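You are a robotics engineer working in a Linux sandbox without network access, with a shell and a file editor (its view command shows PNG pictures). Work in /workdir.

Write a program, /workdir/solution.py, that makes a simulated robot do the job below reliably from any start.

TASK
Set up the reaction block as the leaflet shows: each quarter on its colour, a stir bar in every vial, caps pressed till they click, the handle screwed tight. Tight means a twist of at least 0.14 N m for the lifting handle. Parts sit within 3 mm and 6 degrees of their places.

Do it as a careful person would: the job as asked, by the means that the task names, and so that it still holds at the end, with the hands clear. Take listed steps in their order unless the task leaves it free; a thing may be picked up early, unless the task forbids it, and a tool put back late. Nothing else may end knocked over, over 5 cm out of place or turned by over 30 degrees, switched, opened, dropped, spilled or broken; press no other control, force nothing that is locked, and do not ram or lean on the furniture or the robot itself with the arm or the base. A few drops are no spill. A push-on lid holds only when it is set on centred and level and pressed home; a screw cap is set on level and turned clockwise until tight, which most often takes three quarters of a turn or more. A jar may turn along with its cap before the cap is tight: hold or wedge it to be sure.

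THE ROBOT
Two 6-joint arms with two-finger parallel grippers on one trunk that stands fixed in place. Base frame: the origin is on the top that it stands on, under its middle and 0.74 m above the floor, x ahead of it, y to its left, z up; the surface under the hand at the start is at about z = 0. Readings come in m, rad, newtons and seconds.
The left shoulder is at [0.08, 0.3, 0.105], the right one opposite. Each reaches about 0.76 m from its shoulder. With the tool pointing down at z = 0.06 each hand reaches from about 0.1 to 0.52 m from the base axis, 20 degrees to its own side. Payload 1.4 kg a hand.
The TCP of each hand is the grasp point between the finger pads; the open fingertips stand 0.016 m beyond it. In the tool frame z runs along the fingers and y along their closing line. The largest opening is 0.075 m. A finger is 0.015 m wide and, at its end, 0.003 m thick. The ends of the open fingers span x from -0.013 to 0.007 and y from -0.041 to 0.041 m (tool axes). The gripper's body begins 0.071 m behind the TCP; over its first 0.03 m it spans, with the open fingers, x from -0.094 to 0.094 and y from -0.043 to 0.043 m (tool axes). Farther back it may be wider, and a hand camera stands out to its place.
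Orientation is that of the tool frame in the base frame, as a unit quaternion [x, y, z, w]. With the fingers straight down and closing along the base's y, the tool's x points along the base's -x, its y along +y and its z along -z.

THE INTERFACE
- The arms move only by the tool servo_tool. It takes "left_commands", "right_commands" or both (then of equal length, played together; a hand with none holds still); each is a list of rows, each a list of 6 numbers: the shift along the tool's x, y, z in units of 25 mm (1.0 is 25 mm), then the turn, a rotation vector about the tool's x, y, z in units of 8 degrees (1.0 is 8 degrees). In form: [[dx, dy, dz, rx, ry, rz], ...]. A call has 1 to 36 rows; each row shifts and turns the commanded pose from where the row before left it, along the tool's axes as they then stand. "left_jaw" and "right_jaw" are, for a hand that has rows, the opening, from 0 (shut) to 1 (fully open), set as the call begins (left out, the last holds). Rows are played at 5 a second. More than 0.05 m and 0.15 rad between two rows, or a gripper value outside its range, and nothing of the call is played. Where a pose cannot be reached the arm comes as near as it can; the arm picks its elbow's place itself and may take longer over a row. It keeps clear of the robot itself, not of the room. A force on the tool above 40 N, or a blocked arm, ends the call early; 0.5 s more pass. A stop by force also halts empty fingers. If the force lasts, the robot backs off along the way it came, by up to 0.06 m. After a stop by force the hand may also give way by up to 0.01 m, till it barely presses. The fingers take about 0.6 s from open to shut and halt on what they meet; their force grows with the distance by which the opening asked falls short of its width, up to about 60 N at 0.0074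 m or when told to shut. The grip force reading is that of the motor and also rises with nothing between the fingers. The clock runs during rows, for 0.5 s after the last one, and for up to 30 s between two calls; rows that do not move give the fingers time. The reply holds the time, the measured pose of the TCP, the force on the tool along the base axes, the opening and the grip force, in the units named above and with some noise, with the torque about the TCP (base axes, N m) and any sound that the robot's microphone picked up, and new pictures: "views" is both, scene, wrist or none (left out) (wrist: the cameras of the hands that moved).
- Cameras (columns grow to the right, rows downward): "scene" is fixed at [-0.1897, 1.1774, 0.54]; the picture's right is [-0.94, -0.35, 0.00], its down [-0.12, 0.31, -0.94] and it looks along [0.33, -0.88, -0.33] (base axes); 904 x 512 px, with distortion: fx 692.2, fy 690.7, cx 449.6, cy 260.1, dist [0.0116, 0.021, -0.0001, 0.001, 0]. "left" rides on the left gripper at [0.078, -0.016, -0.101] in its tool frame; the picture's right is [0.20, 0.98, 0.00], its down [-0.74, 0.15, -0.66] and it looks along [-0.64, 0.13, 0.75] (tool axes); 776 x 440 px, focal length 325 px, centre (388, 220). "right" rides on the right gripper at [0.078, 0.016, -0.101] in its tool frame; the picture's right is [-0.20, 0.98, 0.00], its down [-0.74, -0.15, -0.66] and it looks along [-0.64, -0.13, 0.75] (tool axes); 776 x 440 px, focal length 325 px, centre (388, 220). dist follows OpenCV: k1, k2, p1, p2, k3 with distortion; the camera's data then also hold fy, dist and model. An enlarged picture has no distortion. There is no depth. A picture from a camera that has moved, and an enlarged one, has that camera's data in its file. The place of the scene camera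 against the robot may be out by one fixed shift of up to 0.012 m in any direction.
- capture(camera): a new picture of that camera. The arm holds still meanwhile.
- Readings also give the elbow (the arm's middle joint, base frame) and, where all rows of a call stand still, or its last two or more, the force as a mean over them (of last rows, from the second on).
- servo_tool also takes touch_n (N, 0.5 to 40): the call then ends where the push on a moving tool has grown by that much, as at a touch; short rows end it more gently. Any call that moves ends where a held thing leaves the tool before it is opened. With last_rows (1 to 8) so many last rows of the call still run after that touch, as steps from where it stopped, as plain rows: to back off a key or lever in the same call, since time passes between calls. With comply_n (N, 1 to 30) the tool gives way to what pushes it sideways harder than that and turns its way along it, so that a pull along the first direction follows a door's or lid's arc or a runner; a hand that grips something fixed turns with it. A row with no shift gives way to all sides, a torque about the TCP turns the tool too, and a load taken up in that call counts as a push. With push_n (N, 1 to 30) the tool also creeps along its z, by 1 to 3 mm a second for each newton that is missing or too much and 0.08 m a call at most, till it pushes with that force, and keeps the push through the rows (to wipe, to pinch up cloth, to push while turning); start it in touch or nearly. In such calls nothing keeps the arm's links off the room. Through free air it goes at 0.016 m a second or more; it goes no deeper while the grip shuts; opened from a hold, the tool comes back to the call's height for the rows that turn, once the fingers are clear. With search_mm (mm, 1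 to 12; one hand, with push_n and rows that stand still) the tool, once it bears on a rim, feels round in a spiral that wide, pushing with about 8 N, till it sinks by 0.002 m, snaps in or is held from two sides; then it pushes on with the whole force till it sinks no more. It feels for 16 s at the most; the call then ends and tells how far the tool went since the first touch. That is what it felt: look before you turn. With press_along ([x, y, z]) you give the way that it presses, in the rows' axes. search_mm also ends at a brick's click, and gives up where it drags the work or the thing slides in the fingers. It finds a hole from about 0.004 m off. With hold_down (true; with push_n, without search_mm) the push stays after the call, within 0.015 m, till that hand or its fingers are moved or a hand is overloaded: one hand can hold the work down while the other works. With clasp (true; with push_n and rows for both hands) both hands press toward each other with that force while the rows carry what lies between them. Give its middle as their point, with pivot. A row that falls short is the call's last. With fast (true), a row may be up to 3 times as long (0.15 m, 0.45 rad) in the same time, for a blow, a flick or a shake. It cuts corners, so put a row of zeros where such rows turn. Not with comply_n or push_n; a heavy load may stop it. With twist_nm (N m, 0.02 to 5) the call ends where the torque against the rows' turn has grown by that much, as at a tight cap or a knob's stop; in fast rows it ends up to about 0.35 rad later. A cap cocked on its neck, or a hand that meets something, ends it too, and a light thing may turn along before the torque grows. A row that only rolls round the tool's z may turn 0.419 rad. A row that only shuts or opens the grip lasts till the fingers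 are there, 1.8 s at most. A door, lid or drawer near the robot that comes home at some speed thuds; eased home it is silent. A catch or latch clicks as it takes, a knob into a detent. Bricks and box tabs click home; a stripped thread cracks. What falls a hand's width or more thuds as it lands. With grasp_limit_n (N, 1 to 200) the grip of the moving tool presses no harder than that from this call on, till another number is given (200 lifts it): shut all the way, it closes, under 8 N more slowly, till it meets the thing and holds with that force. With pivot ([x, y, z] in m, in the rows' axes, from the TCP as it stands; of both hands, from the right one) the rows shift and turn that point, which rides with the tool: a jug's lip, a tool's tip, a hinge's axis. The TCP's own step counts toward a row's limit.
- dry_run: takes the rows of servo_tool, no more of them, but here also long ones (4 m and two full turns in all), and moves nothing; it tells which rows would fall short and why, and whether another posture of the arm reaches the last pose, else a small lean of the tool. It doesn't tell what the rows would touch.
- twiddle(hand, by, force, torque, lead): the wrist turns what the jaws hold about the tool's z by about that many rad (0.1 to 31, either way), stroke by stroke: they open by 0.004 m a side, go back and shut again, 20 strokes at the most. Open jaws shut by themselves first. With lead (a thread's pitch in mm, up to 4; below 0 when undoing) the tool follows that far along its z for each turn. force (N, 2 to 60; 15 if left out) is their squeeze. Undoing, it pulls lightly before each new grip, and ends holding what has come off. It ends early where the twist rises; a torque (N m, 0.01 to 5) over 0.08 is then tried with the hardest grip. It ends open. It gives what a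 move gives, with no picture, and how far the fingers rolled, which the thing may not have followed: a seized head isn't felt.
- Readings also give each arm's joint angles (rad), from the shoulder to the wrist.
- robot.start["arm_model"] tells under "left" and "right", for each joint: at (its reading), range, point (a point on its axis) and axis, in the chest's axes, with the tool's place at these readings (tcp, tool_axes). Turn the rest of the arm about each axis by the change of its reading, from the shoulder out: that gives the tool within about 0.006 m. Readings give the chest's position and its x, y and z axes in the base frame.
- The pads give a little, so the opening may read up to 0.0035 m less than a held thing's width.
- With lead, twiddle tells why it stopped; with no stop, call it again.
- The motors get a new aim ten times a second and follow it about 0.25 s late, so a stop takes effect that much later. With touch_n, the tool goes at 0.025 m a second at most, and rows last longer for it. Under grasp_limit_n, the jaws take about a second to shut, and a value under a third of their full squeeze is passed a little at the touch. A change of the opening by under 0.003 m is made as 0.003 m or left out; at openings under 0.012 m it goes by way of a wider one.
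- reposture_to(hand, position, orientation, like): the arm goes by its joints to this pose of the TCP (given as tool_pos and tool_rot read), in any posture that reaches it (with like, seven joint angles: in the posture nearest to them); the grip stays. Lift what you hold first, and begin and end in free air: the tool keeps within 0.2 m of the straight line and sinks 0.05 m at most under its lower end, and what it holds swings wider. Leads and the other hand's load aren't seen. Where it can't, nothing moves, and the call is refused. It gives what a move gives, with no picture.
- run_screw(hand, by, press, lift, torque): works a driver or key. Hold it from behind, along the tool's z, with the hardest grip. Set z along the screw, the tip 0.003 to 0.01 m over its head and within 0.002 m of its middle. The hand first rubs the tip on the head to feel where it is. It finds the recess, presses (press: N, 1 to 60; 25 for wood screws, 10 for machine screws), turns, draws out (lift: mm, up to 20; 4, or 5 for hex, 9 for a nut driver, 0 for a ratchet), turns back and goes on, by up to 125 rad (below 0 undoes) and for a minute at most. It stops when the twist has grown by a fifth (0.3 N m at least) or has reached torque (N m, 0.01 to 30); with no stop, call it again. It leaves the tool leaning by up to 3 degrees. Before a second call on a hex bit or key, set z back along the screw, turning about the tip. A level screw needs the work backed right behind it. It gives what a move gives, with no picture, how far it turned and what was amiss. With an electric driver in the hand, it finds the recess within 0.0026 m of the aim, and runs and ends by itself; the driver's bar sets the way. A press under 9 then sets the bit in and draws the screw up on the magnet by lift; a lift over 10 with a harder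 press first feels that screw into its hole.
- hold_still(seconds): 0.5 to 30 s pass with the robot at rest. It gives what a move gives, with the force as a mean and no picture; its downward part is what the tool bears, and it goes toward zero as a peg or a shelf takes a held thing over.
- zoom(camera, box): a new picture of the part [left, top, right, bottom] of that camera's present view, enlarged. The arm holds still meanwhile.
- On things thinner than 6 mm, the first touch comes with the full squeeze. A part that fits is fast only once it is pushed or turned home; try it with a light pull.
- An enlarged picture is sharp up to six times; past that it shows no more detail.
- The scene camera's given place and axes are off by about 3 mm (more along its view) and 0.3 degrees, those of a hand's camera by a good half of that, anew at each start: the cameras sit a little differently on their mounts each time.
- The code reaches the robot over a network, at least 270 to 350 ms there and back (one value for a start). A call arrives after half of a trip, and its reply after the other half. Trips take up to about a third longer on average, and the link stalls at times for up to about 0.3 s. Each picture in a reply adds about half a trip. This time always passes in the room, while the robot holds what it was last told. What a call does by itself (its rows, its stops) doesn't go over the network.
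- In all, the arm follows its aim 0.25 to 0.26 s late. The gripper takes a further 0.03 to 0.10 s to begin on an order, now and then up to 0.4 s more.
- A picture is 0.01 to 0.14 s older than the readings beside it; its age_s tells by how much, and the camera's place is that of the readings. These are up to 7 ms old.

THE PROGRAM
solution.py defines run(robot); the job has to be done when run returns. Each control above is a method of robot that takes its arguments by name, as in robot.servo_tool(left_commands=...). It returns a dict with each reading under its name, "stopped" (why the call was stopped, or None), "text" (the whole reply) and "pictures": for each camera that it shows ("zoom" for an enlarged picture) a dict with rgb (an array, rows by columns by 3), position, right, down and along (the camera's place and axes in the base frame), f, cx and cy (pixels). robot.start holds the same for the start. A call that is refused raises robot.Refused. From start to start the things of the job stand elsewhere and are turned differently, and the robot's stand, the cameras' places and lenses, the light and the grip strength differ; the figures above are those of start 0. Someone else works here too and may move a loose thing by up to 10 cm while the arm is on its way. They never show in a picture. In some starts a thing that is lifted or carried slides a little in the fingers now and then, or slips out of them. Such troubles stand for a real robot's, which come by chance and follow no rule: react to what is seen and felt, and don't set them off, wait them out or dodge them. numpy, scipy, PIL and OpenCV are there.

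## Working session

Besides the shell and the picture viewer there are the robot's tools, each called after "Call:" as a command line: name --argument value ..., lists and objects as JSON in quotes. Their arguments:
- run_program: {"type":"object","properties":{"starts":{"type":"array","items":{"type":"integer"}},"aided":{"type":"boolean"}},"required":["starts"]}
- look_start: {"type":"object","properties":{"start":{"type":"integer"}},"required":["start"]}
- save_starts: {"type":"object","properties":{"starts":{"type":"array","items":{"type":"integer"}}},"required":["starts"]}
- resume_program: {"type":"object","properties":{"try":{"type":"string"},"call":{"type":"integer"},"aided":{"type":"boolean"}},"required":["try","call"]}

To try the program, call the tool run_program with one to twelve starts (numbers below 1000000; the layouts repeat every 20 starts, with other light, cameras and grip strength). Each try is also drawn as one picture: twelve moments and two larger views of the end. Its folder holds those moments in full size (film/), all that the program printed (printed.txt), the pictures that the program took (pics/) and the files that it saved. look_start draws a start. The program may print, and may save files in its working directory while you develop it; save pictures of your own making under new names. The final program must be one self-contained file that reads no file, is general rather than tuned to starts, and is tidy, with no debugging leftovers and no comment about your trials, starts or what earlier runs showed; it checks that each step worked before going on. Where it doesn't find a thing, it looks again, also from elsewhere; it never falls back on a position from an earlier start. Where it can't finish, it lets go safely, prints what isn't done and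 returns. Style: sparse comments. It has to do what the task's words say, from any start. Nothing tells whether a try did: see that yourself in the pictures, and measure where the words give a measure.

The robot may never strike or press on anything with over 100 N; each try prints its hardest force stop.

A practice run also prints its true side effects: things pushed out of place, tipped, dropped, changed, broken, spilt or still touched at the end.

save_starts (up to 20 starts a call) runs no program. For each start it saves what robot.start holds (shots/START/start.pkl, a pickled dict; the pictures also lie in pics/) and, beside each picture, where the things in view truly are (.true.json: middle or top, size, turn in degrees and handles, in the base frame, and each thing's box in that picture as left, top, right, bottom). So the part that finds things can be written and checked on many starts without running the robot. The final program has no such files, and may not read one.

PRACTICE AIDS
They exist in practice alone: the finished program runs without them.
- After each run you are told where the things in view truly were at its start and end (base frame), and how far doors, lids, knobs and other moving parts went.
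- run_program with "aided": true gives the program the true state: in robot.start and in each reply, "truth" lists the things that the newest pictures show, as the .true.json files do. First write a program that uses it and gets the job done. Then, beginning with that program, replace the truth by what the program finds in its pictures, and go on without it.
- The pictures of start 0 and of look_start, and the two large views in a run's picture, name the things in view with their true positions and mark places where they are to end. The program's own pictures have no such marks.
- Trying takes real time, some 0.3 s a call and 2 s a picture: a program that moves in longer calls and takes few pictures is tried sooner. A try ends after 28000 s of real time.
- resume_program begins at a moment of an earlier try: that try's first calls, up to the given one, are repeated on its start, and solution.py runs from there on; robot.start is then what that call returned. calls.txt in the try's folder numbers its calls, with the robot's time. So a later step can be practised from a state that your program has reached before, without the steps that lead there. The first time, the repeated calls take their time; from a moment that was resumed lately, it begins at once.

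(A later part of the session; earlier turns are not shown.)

```bash
cd /workdir; ls -R runs/003_start10; cut -c1-900 runs/003_start10/printed.txt | head -80; cat runs/003_start10/calls.txt
```

```text
runs/003_start10:
calls.txt
film
film.png
pics
printed.txt
solution.py

runs/003_start10/film:
00_0s.png
01_0s.png
02_2s.png
03_2s.png
04_2s.png
05_2s.png
06_4s.png
07_4s.png
08_4s.png
09_4s.png
10_7s.png
11_7s.png

runs/003_start10/pics:
000_left.json
000_left.png
000_right.json
000_right.png
000_scene.json
000_scene.png
001_zoom.json
001_zoom.png
002_left.json
002_left.png
002_right.json
002_right.png
002_scene.json
002_scene.png
003_left.json
003_left.png
003_right.json
003_right.png
003_scene.json
003_scene.png
004_zoom.json
004_zoom.png
005_zoom.json
005_zoom.png
006_zoom.json
006_zoom.png
007_zoom.json
007_zoom.png
008_zoom.json
008_zoom.png
['Refused', '__class__', '__delattr__', '__dict__', '__dir__', '__doc__', '__eq__', '__firstlineno__', '__format__', '__ge__', '__getattr__', '__getattribute__', '__getstate__', '__gt__', '__hash__', '__init__', '__init_subclass__', '__le__', '__lt__', '__module__', '__ne__', '__new__', '__reduce__', '__reduce_ex__', '__repr__', '__setattr__', '__sizeof__', '__static_attributes__', '__str__', '__subclasshook__', '__weakref__', '_answer', '_n', 'start']
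2.23 times; it has an f, cx and cy of its own
clock: 1.7
left_tool_pos: [0.3934, 0.2945, 0.147]
left_tool_rot: [0.002, 1.0, -0.004, -0.012]
left_force: [-4.9, 0.2, -3.3]
left_wrist_torque: [0.02, -0.05, 0.02]
left_finger_gap: 0.075
left_grasp_force: 0.0
left_joint angles: [0.01, 0.45, 0.0, 1.187, 1.529, 1.562, 0.007]
left_elbow: [0.1949, 0.2978, 0.343]
left hand out of reach, approached as far as the arm can: row 2 (row 2: joint 4 at its end (1 is at the shoulder); short by 0.016 m and 0.0 rad)
right_tool_pos: [0.3973, -0.2954, 0.1458]
right_tool_rot: [0.003, 1.0, 0.004, -0.01]
right_force: [-4.7, -1.1, -3.7]
right_wrist_torque: [0.0, -0.06, 0.02]
right_finger_gap: 0.075
right_grasp_force: 0.0
right_joint angles: [0.009, 0.463, 0.0, 1.173, 1.525, 1.564, 0.014]
right_elbow: [0.1979, -0.2991, 0.3409]
right hand out of reach, approached as far as the arm can: row 2 (row 2: joint 4 at its end (1 is at the shoulder); short by 0.025 m and 0.0 rad)
left joints allow a turn about the tool's z of: [2.094, -2.094]
right joints allow a turn about the tool's z of: [2.094, -2.094]
chest position: [-0.0001, 0.0001, 0.105]
chest axes: [[1.0, 0.0, 0.0], [0.0, 1.0, 0.0], [0.0, 0.0, 1.0]]
clock: 3.8
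left_tool_pos: [0.3925, 0.3756, 0.1459]
left_tool_rot: [0.0, 1.0, -0.004, -0.008]
left_force: [-5.5, -2.0, -3.5]
left_wrist_torque: [0.04, -0.01, 0.06]
left_finger_gap: 0.075
left_grasp_force: 0.0
left_joint angles: [-0.199, 0.473, 0.0, 1.159, 1.529, 1.566, -0.199]
left_elbow: [0.1971, 0.328, 0.3401]
left hand out of reach, approached as far as the arm can: row 4 (row 4: joint 4 at its end (1 is at the shoulder); short by 0.017 m and 0.0 rad)
right_tool_pos: [0.395, -0.3852, 0.1428]
right_tool_rot: [0.006, 1.0, 0.003, -0.01]
right_force: [-6.1, 1.5, -2.6]
right_wrist_torque: [0.02, -0.04, -0.04]
right_finger_gap: 0.075
right_grasp_force: 0.0
right_joint angles: [-0.223, 0.494, 0.0, 1.14, 1.529, 1.569, -0.211]
right_elbow: [0.201, -0.3321, 0.3379]
right hand out of reach, approached as far as the arm can: row 4 (row 4: joint 4 at its end (1 is at the shoulder); short by 0.009 m and 0.0 rad)
left joints allow a turn about the tool's z of: [1.92, -2.269]
right joints allow a turn about the tool's z of: [2.269, -1.92]
chest position: [-0.0001, 0.0001, 0.105]
chest axes: [[1.0, 0.0, 0.0], [0.0, 1.0, 0.0], [0.0, 0.0, 1.0]]
{'stopped': None, 'text': '4.27 times; it has an f, cx and cy of its own', '4.27 times; it has an f, cx and cy of its own': '', 'truth': [{'name': 'round stirrer', 'centre': [0.316, 0.174, 0.059], 'size': [0.16, 0.205, 0.118], 'yaw': -88.0, 'tilt': 0, 'foot_top_z': [0.0, 0.118]}, {'name': 'insulating ring', 'centre': [0.422, 0.523, 0.02], 'size': [0.15, 0.15, 0.028], 'yaw': 77.0, 'tilt': 0, 'foot_top_z': [0.006, 0.034]}, {'name': 'red quarter block', 'centre': [0.45, 0.35, 0.023], 'size': [0.059, 0.059, 0.034], 'yaw': -90.0, 'tilt': 0, 'foot_top_z': [0.006, 0.04]}, {'name': 'glass vial', 'centre': [0.549, -0.11, 0.013], 'size': [0.027, 0.026, 0.062], 'yaw':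 93.0, 'tilt': 90, 'foot_top_z': [-0.006, 0.032]}, {'name': 'short stir bar', 'centre': [0.285, 0.015, 0.018], 'size': [0.018, 0.007, 0.007], 'yaw': -90.0, 'tilt': 0, 'foot_top_z': [0.014, 0.021]}, {'name': 'yellow quarter block', 'cen
{'position': array([-0.2695, -0.5341,  0.4137]), 'right': array([ 0.6828, -0.7306,  0.    ]), 'down': array([-0.2346, -0.2193, -0.947 ]), 'along': array([ 0.6919,  0.6466, -0.3211]), 'f': 2862.9, 'cx': 599.7, 'cy': 128.4, 'age_s': 0.108}
1 0.2 s zoom
2 1.7 s servo_tool
3 3.8 s servo_tool
4 4.7 s zoom
5 5.2 s zoom
6 5.7 s zoom
7 6.2 s zoom
8 6.7 s zoom
```

```bash
cd /workdir; cat > mont.py <<'EOF'
import sys
from PIL import Image, ImageDraw
def mont(out, files, cols=2, w=900):
    ims=[Image.open(f).convert('RGB') for f in files]
    ims=[i.resize((w,int(i.height*w/i.width)),Image.LANCZOS) for i in ims]
    h=max(i.height for i in ims)
    rows=(len(ims)+cols-1)//cols
    M=Image.new('RGB',(w*cols,h*rows))
    for k,i in enumerate(ims):
        ImageDraw.Draw(i).text((4,4),files[k].split('/')[-1],fill=(255,255,0))
        M.paste(i,((k%cols)*w,(k//cols)*h))
    M.save(out)
if __name__=='__main__':
    mont(sys.argv[1],sys.argv[4:],int(sys.argv[2]),int(sys.argv[3]))
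EOF
python3 mont.py view/m.png 2 800 runs/003_start10/pics/00[4-7]_zoom.png; python3 -c "
from PIL import Image
for i in (1,4,5,6,7,8): print(Image.open(f'runs/003_start10/pics/00{i}_zoom.png').size)"
```

```text
(904, 513)
(904, 513)
(904, 513)
(904, 513)
(904, 513)
(904, 513)
```

View /workdir/view/m.png

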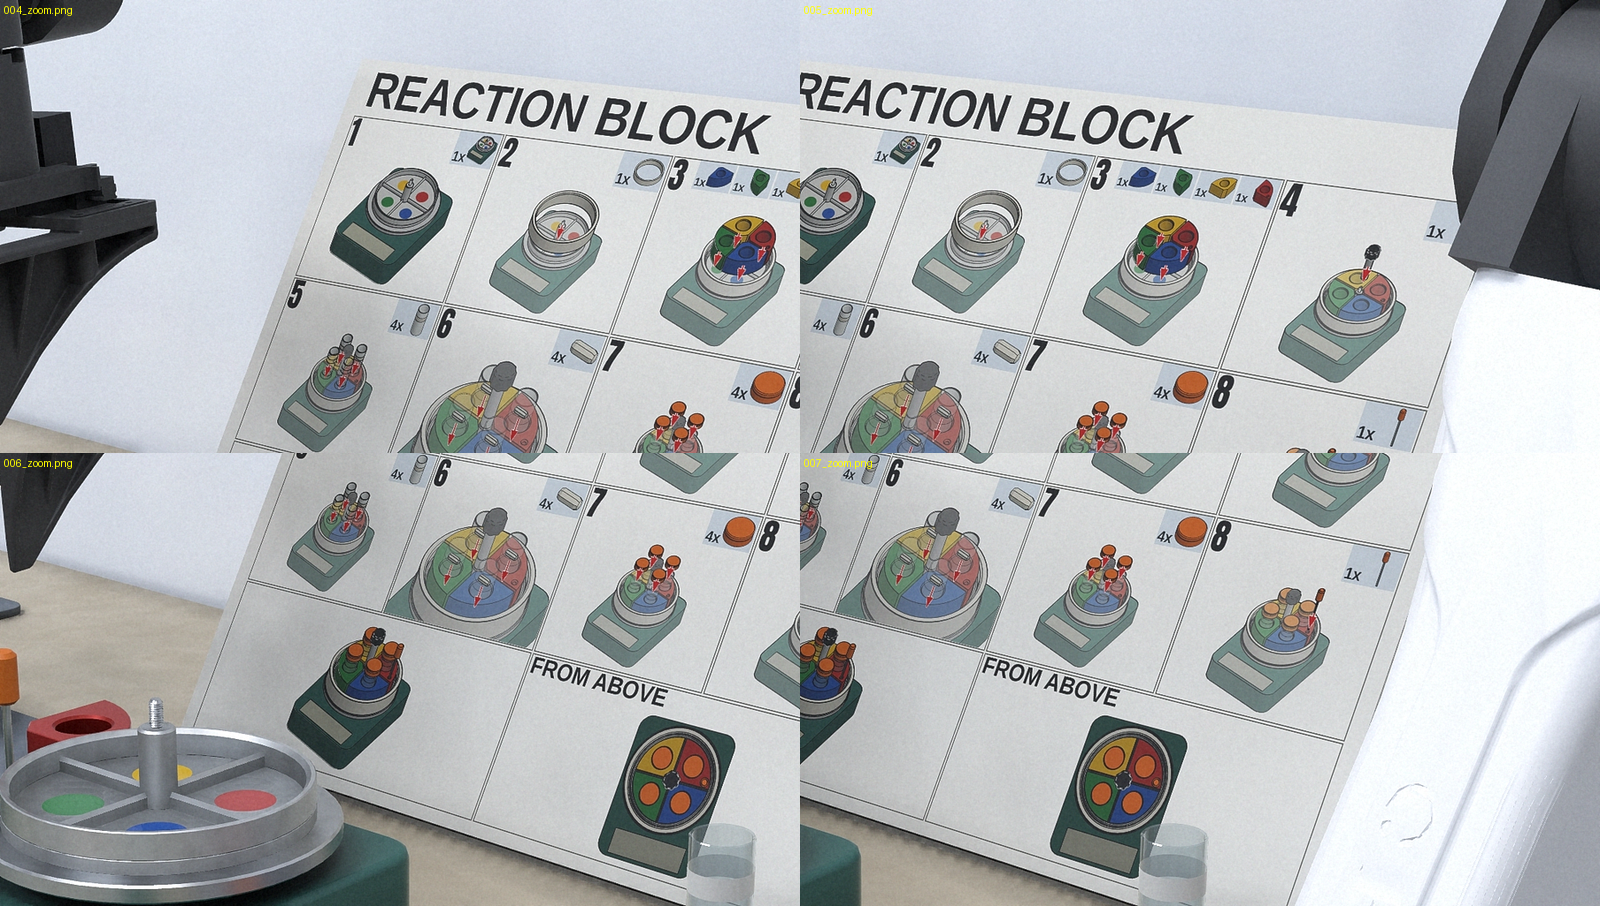

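View /workdir/runs/003_start10/pics/008_zoom.png

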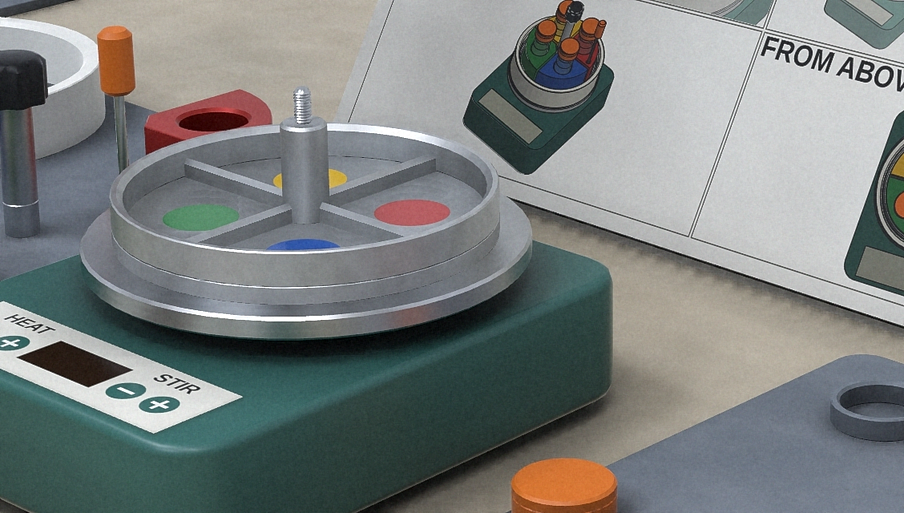

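```bash
cd /workdir
cat > kin.py <<'EOF'
import numpy as np, pickle
from scipy.spatial.transform import Rotation as Rot
IDX=[0,1,3,4,5,6]
def rotv(v):
    return Rot.from_rotvec(v).as_matrix()
class Kin:
    def __init__(s,m,chest):
        s.at=np.array(m['at'])[IDX]; s.lim=np.array(m['range'])[IDX]
        s.pt=np.array(m['point'])[IDX]+chest; s.ax=np.array(m['axis'])[IDX]
        s.ax/=np.linalg.norm(s.ax,axis=1)[:,None]
        s.tcp=np.array(m['tcp'])+chest; s.R0=Rot.from_matrix(np.array(m['tool_axes']).T).as_matrix()
    def fk(s,q,full=False):
        R=np.eye(3);t=np.zeros(3);P=[];A=[]
        for i in range(6):
            P.append(R@s.pt[i]+t);A.append(R@s.ax[i])
            Ri=rotv(s.ax[i]*(q[i]-s.at[i]))
            t=t+R@(s.pt[i]-Ri@s.pt[i]);R=R@Ri
        p=R@s.tcp+t
        if full: return p,R@s.R0,np.array(P),np.array(A)
        return p,R@s.R0
    def ik(s,p,R,q0=None,it=40):
        q=np.array(s.at if q0 is None else q0,float)
        for _ in range(it):
            pp,RR,P,A=s.fk(q,True)
            e=np.r_[p-pp,0.2*Rot.from_matrix(R@RR.T).as_rotvec()]
            if np.linalg.norm(e)<1e-5:break
            J=np.vstack([np.cross(A,pp-P).T,0.2*A.T])
            d=J.T@np.linalg.solve(J@J.T+1e-5*np.eye(6),e)
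            q+=d*min(1,0.5/np.abs(d).max())
        return q,np.linalg.norm(e),np.min(np.minimum(q-s.lim[:,0],s.lim[:,1]-q))
EOF
cat > t.py <<'EOF'
from kin import *
s=pickle.load(open('shots/0/start.pkl','rb'))
K=Kin(s['arm_model']['left'],np.array(s['chest position']))
print(K.fk(np.array([-0.199, 0.473, 1.159, 1.529, 1.566, -0.199])))
print(K.fk(np.array([0,0,np.pi/2,0,np.pi/2,0]),True))
D=np.diag([-1.,1,-1])
print('max z for radial r from the base axis (0.06), by outward tilt')
for r in np.arange(0.08,0.62,0.03):
    o=[]
    for tilt in (0,5,10,15,20,30,45,60):
        R=rotv([0,-np.radians(tilt),0])@D
        zs=[z for z in np.arange(0.0,0.4,0.005) if (lambda a:a[1]<1e-3 and a[2]>0)(K.ik(np.array([0.06+r,0.3,z]),R))]
        o.append('%.3f-%.3f'%(min(zs),max(zs)) if zs else '     -     ')
    print('%.2f'%r,*o)
EOF
time python3 t.py
```

```text
(array([0.39241064, 0.3752948 , 0.14556029]), array([[-9.99833503e-01,  8.10557036e-06, -1.82473646e-02],
       [ 1.64151307e-04,  9.99963433e-01, -8.55020469e-03],
       [ 1.82466281e-02, -8.55177644e-03, -9.99796943e-01]]))
(array([0.56530107, 0.30019431, 0.3851632 ]), array([[-1.73255202e-04, -4.08228027e-06,  9.99999985e-01],
       [ 1.13449791e-04,  9.99999994e-01,  4.10193608e-06],
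       [-9.99999979e-01,  1.13450500e-04, -1.73254737e-04]]), array([[0.06      , 0.3002    , 0.0642    ],
       [0.08000099, 0.30018161, 0.1051    ],
       [0.08006714, 0.30020808, 0.36911236],
       [0.32498462, 0.30019645, 0.42914511],
       [0.39904503, 0.30013442, 0.46866144],
       [0.43433175, 0.30018706, 0.42919063]]), array([[ 0.00000000e+00,  0.00000000e+00, -1.00000000e+00],
       [ 1.97488221e-05,  1.00000000e+00,  0.00000000e+00],
       [ 1.97488221e-05,  1.00000000e+00, -6.90277507e-19],
       [ 1.97488221e-05,  1.00000000e+00, -2.74099800e-19],
       [ 2.37453404e-04, -4.55455321e-06,  9.99999972e-01],
       [-9.99999983e-01,  5.51218975e-06,  1.82850900e-04]]))
max z for radial r from the base axis (0.06), by outward tilt
0.08 0.000-0.135 0.000-0.145 0.000-0.150 0.000-0.160 0.000-0.170 0.000-0.200 0.085-0.265 0.170-0.350
0.11 0.000-0.150 0.000-0.165 0.000-0.175 0.000-0.185 0.000-0.200 0.000-0.235 0.050-0.300 0.145-0.380
0.14 0.000-0.165 0.000-0.175 0.000-0.190 0.000-0.205 0.000-0.220 0.000-0.260 0.000-0.325 0.115-0.395
0.17 0.000-0.170 0.000-0.185 0.000-0.205 0.000-0.220 0.000-0.235 0.000-0.275 0.000-0.345 0.065-0.395
0.20 0.000-0.175 0.000-0.195 0.000-0.210 0.000-0.230 0.000-0.250 0.000-0.290 0.000-0.360 0.035-0.395
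0.23 0.000-0.180 0.000-0.195 0.000-0.215 0.000-0.235 0.000-0.255 0.000-0.300 0.000-0.370 0.030-0.395
0.26 0.000-0.175 0.000-0.195 0.000-0.215 0.000-0.235 0.000-0.260 0.000-0.305 0.000-0.375 0.015-0.395
0.29 0.000-0.170 0.000-0.190 0.000-0.215 0.000-0.235 0.000-0.260 0.000-0.305 0.000-0.375 0.000-0.395
0.32 0.000-0.160 0.000-0.185 0.000-0.205 0.000-0.230 0.000-0.255 0.000-0.305 0.000-0.375 0.000-0.395
0.35 0.000-0.145 0.000-0.170 0.000-0.195 0.000-0.225 0.000-0.250 0.000-0.300 0.000-0.370 0.000-0.395
0.38 0.000-0.125 0.000-0.155 0.000-0.185 0.000-0.210 0.000-0.235 0.000-0.290 0.000-0.365 0.000-0.395
0.41 0.000-0.100 0.000-0.135 0.000-0.165 0.000-0.195 0.000-0.220 0.000-0.275 0.000-0.350 0.000-0.395
0.44 0.000-0.065 0.000-0.105 0.000-0.140 0.000-0.170 0.000-0.200 0.000-0.260 0.000-0.335 0.000-0.395
0.47 0.000-0.005 0.000-0.060 0.000-0.100 0.000-0.140 0.000-0.175 0.000-0.235 0.000-0.315 0.000-0.390
0.50      -           -      0.000-0.045 0.000-0.095 0.000-0.135 0.000-0.205 0.000-0.290 0.000-0.370
0.53      -           -           -      0.000-0.025 0.000-0.080 0.000-0.165 0.000-0.260 0.000-0.350
0.56      -           -           -           -      0.000-0.000 0.000-0.115 0.000-0.230 0.000-0.320
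0.59      -           -           -           -           -      0.000-0.045 0.000-0.185 0.000-0.290
0.62      -           -           -           -           -           -      0.000-0.135 0.000-0.255
real	0m41.716s
user	0m41.175s
sys	0m0.091s
```

```bash
cd /workdir; cat > solution.py <<'EOF'
import numpy as np, pickle, time
from scipy.spatial.transform import Rotation as Rot

def run(robot):
    st={'r':robot.start}
    def show(tag,r):
        p=np.array(r['left_tool_pos']); R=Rot.from_quat(r['left_tool_rot'])
        p0=np.array(st['r']['left_tool_pos']); R0=Rot.from_quat(st['r']['left_tool_rot'])
        print(tag,'t',r['clock'],'pos',p,'d',np.round(R0.inv().apply(p-p0)*1000,1),'drot',np.round(np.degrees((R0.inv()*R).as_rotvec()),2),'F',r['left_force'],r['left_joint angles'],r['stopped'],'wall %.1f'%(time.time()-t0))
        st['r']=r
    t0=time.time()
    def mv(d,n=1,rot=(0,0,0),z=0,**k):
        r=robot.servo_tool(left_commands=[[d[0]/25/n,d[1]/25/n,d[2]/25/n,rot[0]/8/n,rot[1]/8/n,rot[2]/8/n]]*n+[[0]*6]*z,**k)
        show(str((d,n,rot,z,k)),r); return r
    for i in range(3): mv((0,0,0))
    mv((60,0,-20),4)
    for i in range(3): mv((0,0,0))
    for a in range(3):
        for s in (1,1,1,1,1,1,-1,-1,-1,-1,-1,-1,-1,-1,3,3,3,-3,-3,10,-10,-1):
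            d=[0,0,0]; d[a]=s
            mv(d)
    for a in range(3):
        for s in (1,1,1,1,-1,-1,-1,-1,5,-5):
            d=[0,0,0]; d[a]=s
            mv((0,0,0),1,d)
    r=robot.hold_still(seconds=5); show('hold',r); print(r['text'])
    r=robot.capture(camera='left'); print(r['text'],time.time()-t0)
    r=robot.zoom(camera='left',box=[288,160,488,280]); print(r['text'],time.time()-t0)
    r=robot.dry_run(left_commands=[[0,0,-4,0,0,0]]); print(r['text'],time.time()-t0)
EOF
```

```text
(no output)
```

Call:
run_program --starts '[10]'

```text
start 10: the program ran to its end; ended at 116 s after 107 calls; force stops 0; side effects: none; picture: runs/004_start10/film.png
truly, at the start (base frame, m): round stirrer middle [0.316, 0.174, 0.059], turned -88.0 degrees; insulating ring middle [0.422, 0.523, 0.02], turned 77.0 degrees; red quarter block middle [0.45, 0.35, 0.023], turned -90.0 degrees; glass vial middle [0.549, -0.11, 0.013], turned 93.0 degrees; short stir bar middle [0.285, 0.015, 0.018], turned -90.0 degrees; yellow quarter block middle [0.251, 0.556, 0.023], turned 35.0 degrees; glass vial middle [0.41, -0.272, 0.031], turned 76.0 degrees; short stir bar middle [0.285, -0.055, 0.018], turned -90.0 degrees; green quarter block middle [0.29, 0.34, 0.023], turned -90.0 degrees; blue quarter block middle [0.285, 0.435, 0.023], turned -90.0 degrees; glass vial middle [0.477, -0.014, 0.037], turned 31.0 degrees; temperature probe middle [0.364, 0.309, 0.056], turned -90.0 degrees; vial cap middle [0.33, 0.045, 0.012], turned 98.0 degrees; vial cap middle [0.341, -0.043, 0.012], turned 6.0 degrees; vial cap middle [0.411, -0.138, 0.012], turned 178.0 degrees; vial cap middle [0.292, -0.277, 0.006], turned -84.0 degrees
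truly, at the end (base frame, m): round stirrer middle [0.316, 0.174, 0.059], turned -88.0 degrees; insulating ring middle [0.422, 0.523, 0.02], turned 77.0 degrees; red quarter block middle [0.45, 0.35, 0.023], turned -90.0 degrees; glass vial middle [0.549, -0.11, 0.013], turned 93.0 degrees; short stir bar middle [0.285, 0.015, 0.018], turned -90.0 degrees; yellow quarter block middle [0.251, 0.556, 0.023], turned 35.0 degrees; glass vial middle [0.41, -0.272, 0.031], turned 76.0 degrees; short stir bar middle [0.285, -0.055, 0.018], turned -90.0 degrees; green quarter block middle [0.29, 0.34, 0.023], turned -90.0 degrees; short stir bar middle [0.285, -0.125, 0.018], turned -90.0 degrees; blue quarter block middle [0.285, 0.435, 0.023], turned -90.0 degrees; glass vial middle [0.477, -0.014, 0.037], turned 31.0 degrees; temperature probe middle [0.364, 0.309, 0.056], turned -90.0 degrees; vial cap middle [0.33, 0.045, 0.012], turned 98.0 degrees; vial cap middle [0.341, -0.043, 0.012], turned 6.0 degrees; vial cap middle [0.411, -0.138, 0.012], turned 178.0 degrees
 wall 87.2
((0, 0, 0), 1, [0, 0, -1], 0, {}) t 103.1 pos [0.3341 0.2963 0.1334] d [ 0.1 -0.2  0. ] drot [ 0.   -0.   -0.11] F [4.2, 0.7, 0.2] [0.014, 0.213, 0.0, 1.566, 1.403, 1.562, -0.038] None wall 88.1
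((0, 0, 0), 1, [0, 0, -1], 0, {}) t 104.2 pos [0.3339 0.2956 0.1331] d [ 0.1 -0.7  0.3] drot [ 0.02 -0.01 -0.8 ] F [3.6, 0.1, 1.1] [0.014, 0.211, 0.0, 1.566, 1.403, 1.562, -0.026] None wall 89.1
((0, 0, 0), 1, [0, 0, -1], 0, {}) t 105.3 pos [0.3339 0.2954 0.1331] d [-0.  -0.2  0. ] drot [-0.1  -0.   -0.69] F [2.4, -1.0, 1.5] [0.014, 0.211, 0.0, 1.566, 1.403, 1.562, -0.016] None wall 90.1
((0, 0, 0), 1, [0, 0, -1], 0, {}) t 106.3 pos [0.3338 0.2952 0.1332] d [ 0.1 -0.2 -0.1] drot [ 0.02 -0.   -1.03] F [3.9, -0.3, 1.6] [0.012, 0.211, 0.0, 1.567, 1.403, 1.562, 0.002] None wall 91.8
((0, 0, 0), 1, [0, 0, 5], 0, {}) t 107.3 pos [0.3339 0.2964 0.1333] d [-0.1  1.2 -0.1] drot [-0.08  0.02  3.9 ] F [2.1, 1.9, 1.5] [0.017, 0.211, 0.0, 1.566, 1.405, 1.562, -0.061] None wall 92.6
((0, 0, 0), 1, [0, 0, -5], 0, {}) t 108.3 pos [0.3338 0.295  0.1332] d [-0.  -1.4  0.1] drot [ 0.08 -0.02 -3.9 ] F [-0.2, -0.8, 0.5] [0.012, 0.211, 0.0, 1.566, 1.403, 1.562, 0.002] None wall 93.4
hold t 114.2 pos [0.3339 0.2948 0.1331] d [-0.1 -0.2  0.1] drot [-0.   -0.11  0.  ] F [2.5, -0.5, 0.7] [0.014, 0.211, 0.0, 1.567, 1.403, 1.562, 0.002] None wall 97.4
clock: 114.2
left_tool_pos: [0.3339, 0.2948, 0.1331]
left_tool_rot: [0.005, 1.0, -0.004, -0.019]
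left_force: [2.5, -0.5, 0.7]
left_mean force: [2.89, -0.17, 1.19]
left_wrist_torque: [-0.03, 0.05, -0.05]
left_finger_gap: 0.075
left_grasp_force: 0.1
left_joint angles: [0.014, 0.211, 0.0, 1.567, 1.403, 1.562, 0.002]
left_elbow: [0.1349, 0.2992, 0.363]
right_tool_pos: [0.397, -0.2953, 0.1185]
right_tool_rot: [0.003, 1.0, 0.004, -0.017]
right_force: [0.7, -0.4, 0.4]
right_mean force: [0.0, 0.06, -0.02]
right_wrist_torque: [0.01, -0.02, 0.02]
right_finger_gap: 0.075
right_grasp_force: 0.1
right_joint angles: [0.009, 0.459, 0.0, 1.29, 1.426, 1.564, 0.014]
right_elbow: [0.1972, -0.2989, 0.3419]
chest position: [-0.0001, 0.0001, 0.105]
chest axes: [[1.0, 0.0, 0.0], [0.0, 1.0, 0.0], [0.0, 0.0, 1.0]]
taken 99.23361921310425
3.67 times; it has an f, cx and cy of its own 100.27037477493286
left hand would fall short: row 1 (row 1: joint 4 at its end (1 is at the shoulder); short by 0.068 m and 0.0 rad; no clear posture reaches the last pose from here; it does with the tool turned by [0.367, -0.367, 0.0] rad about the base axes) 100.70409989356995
```

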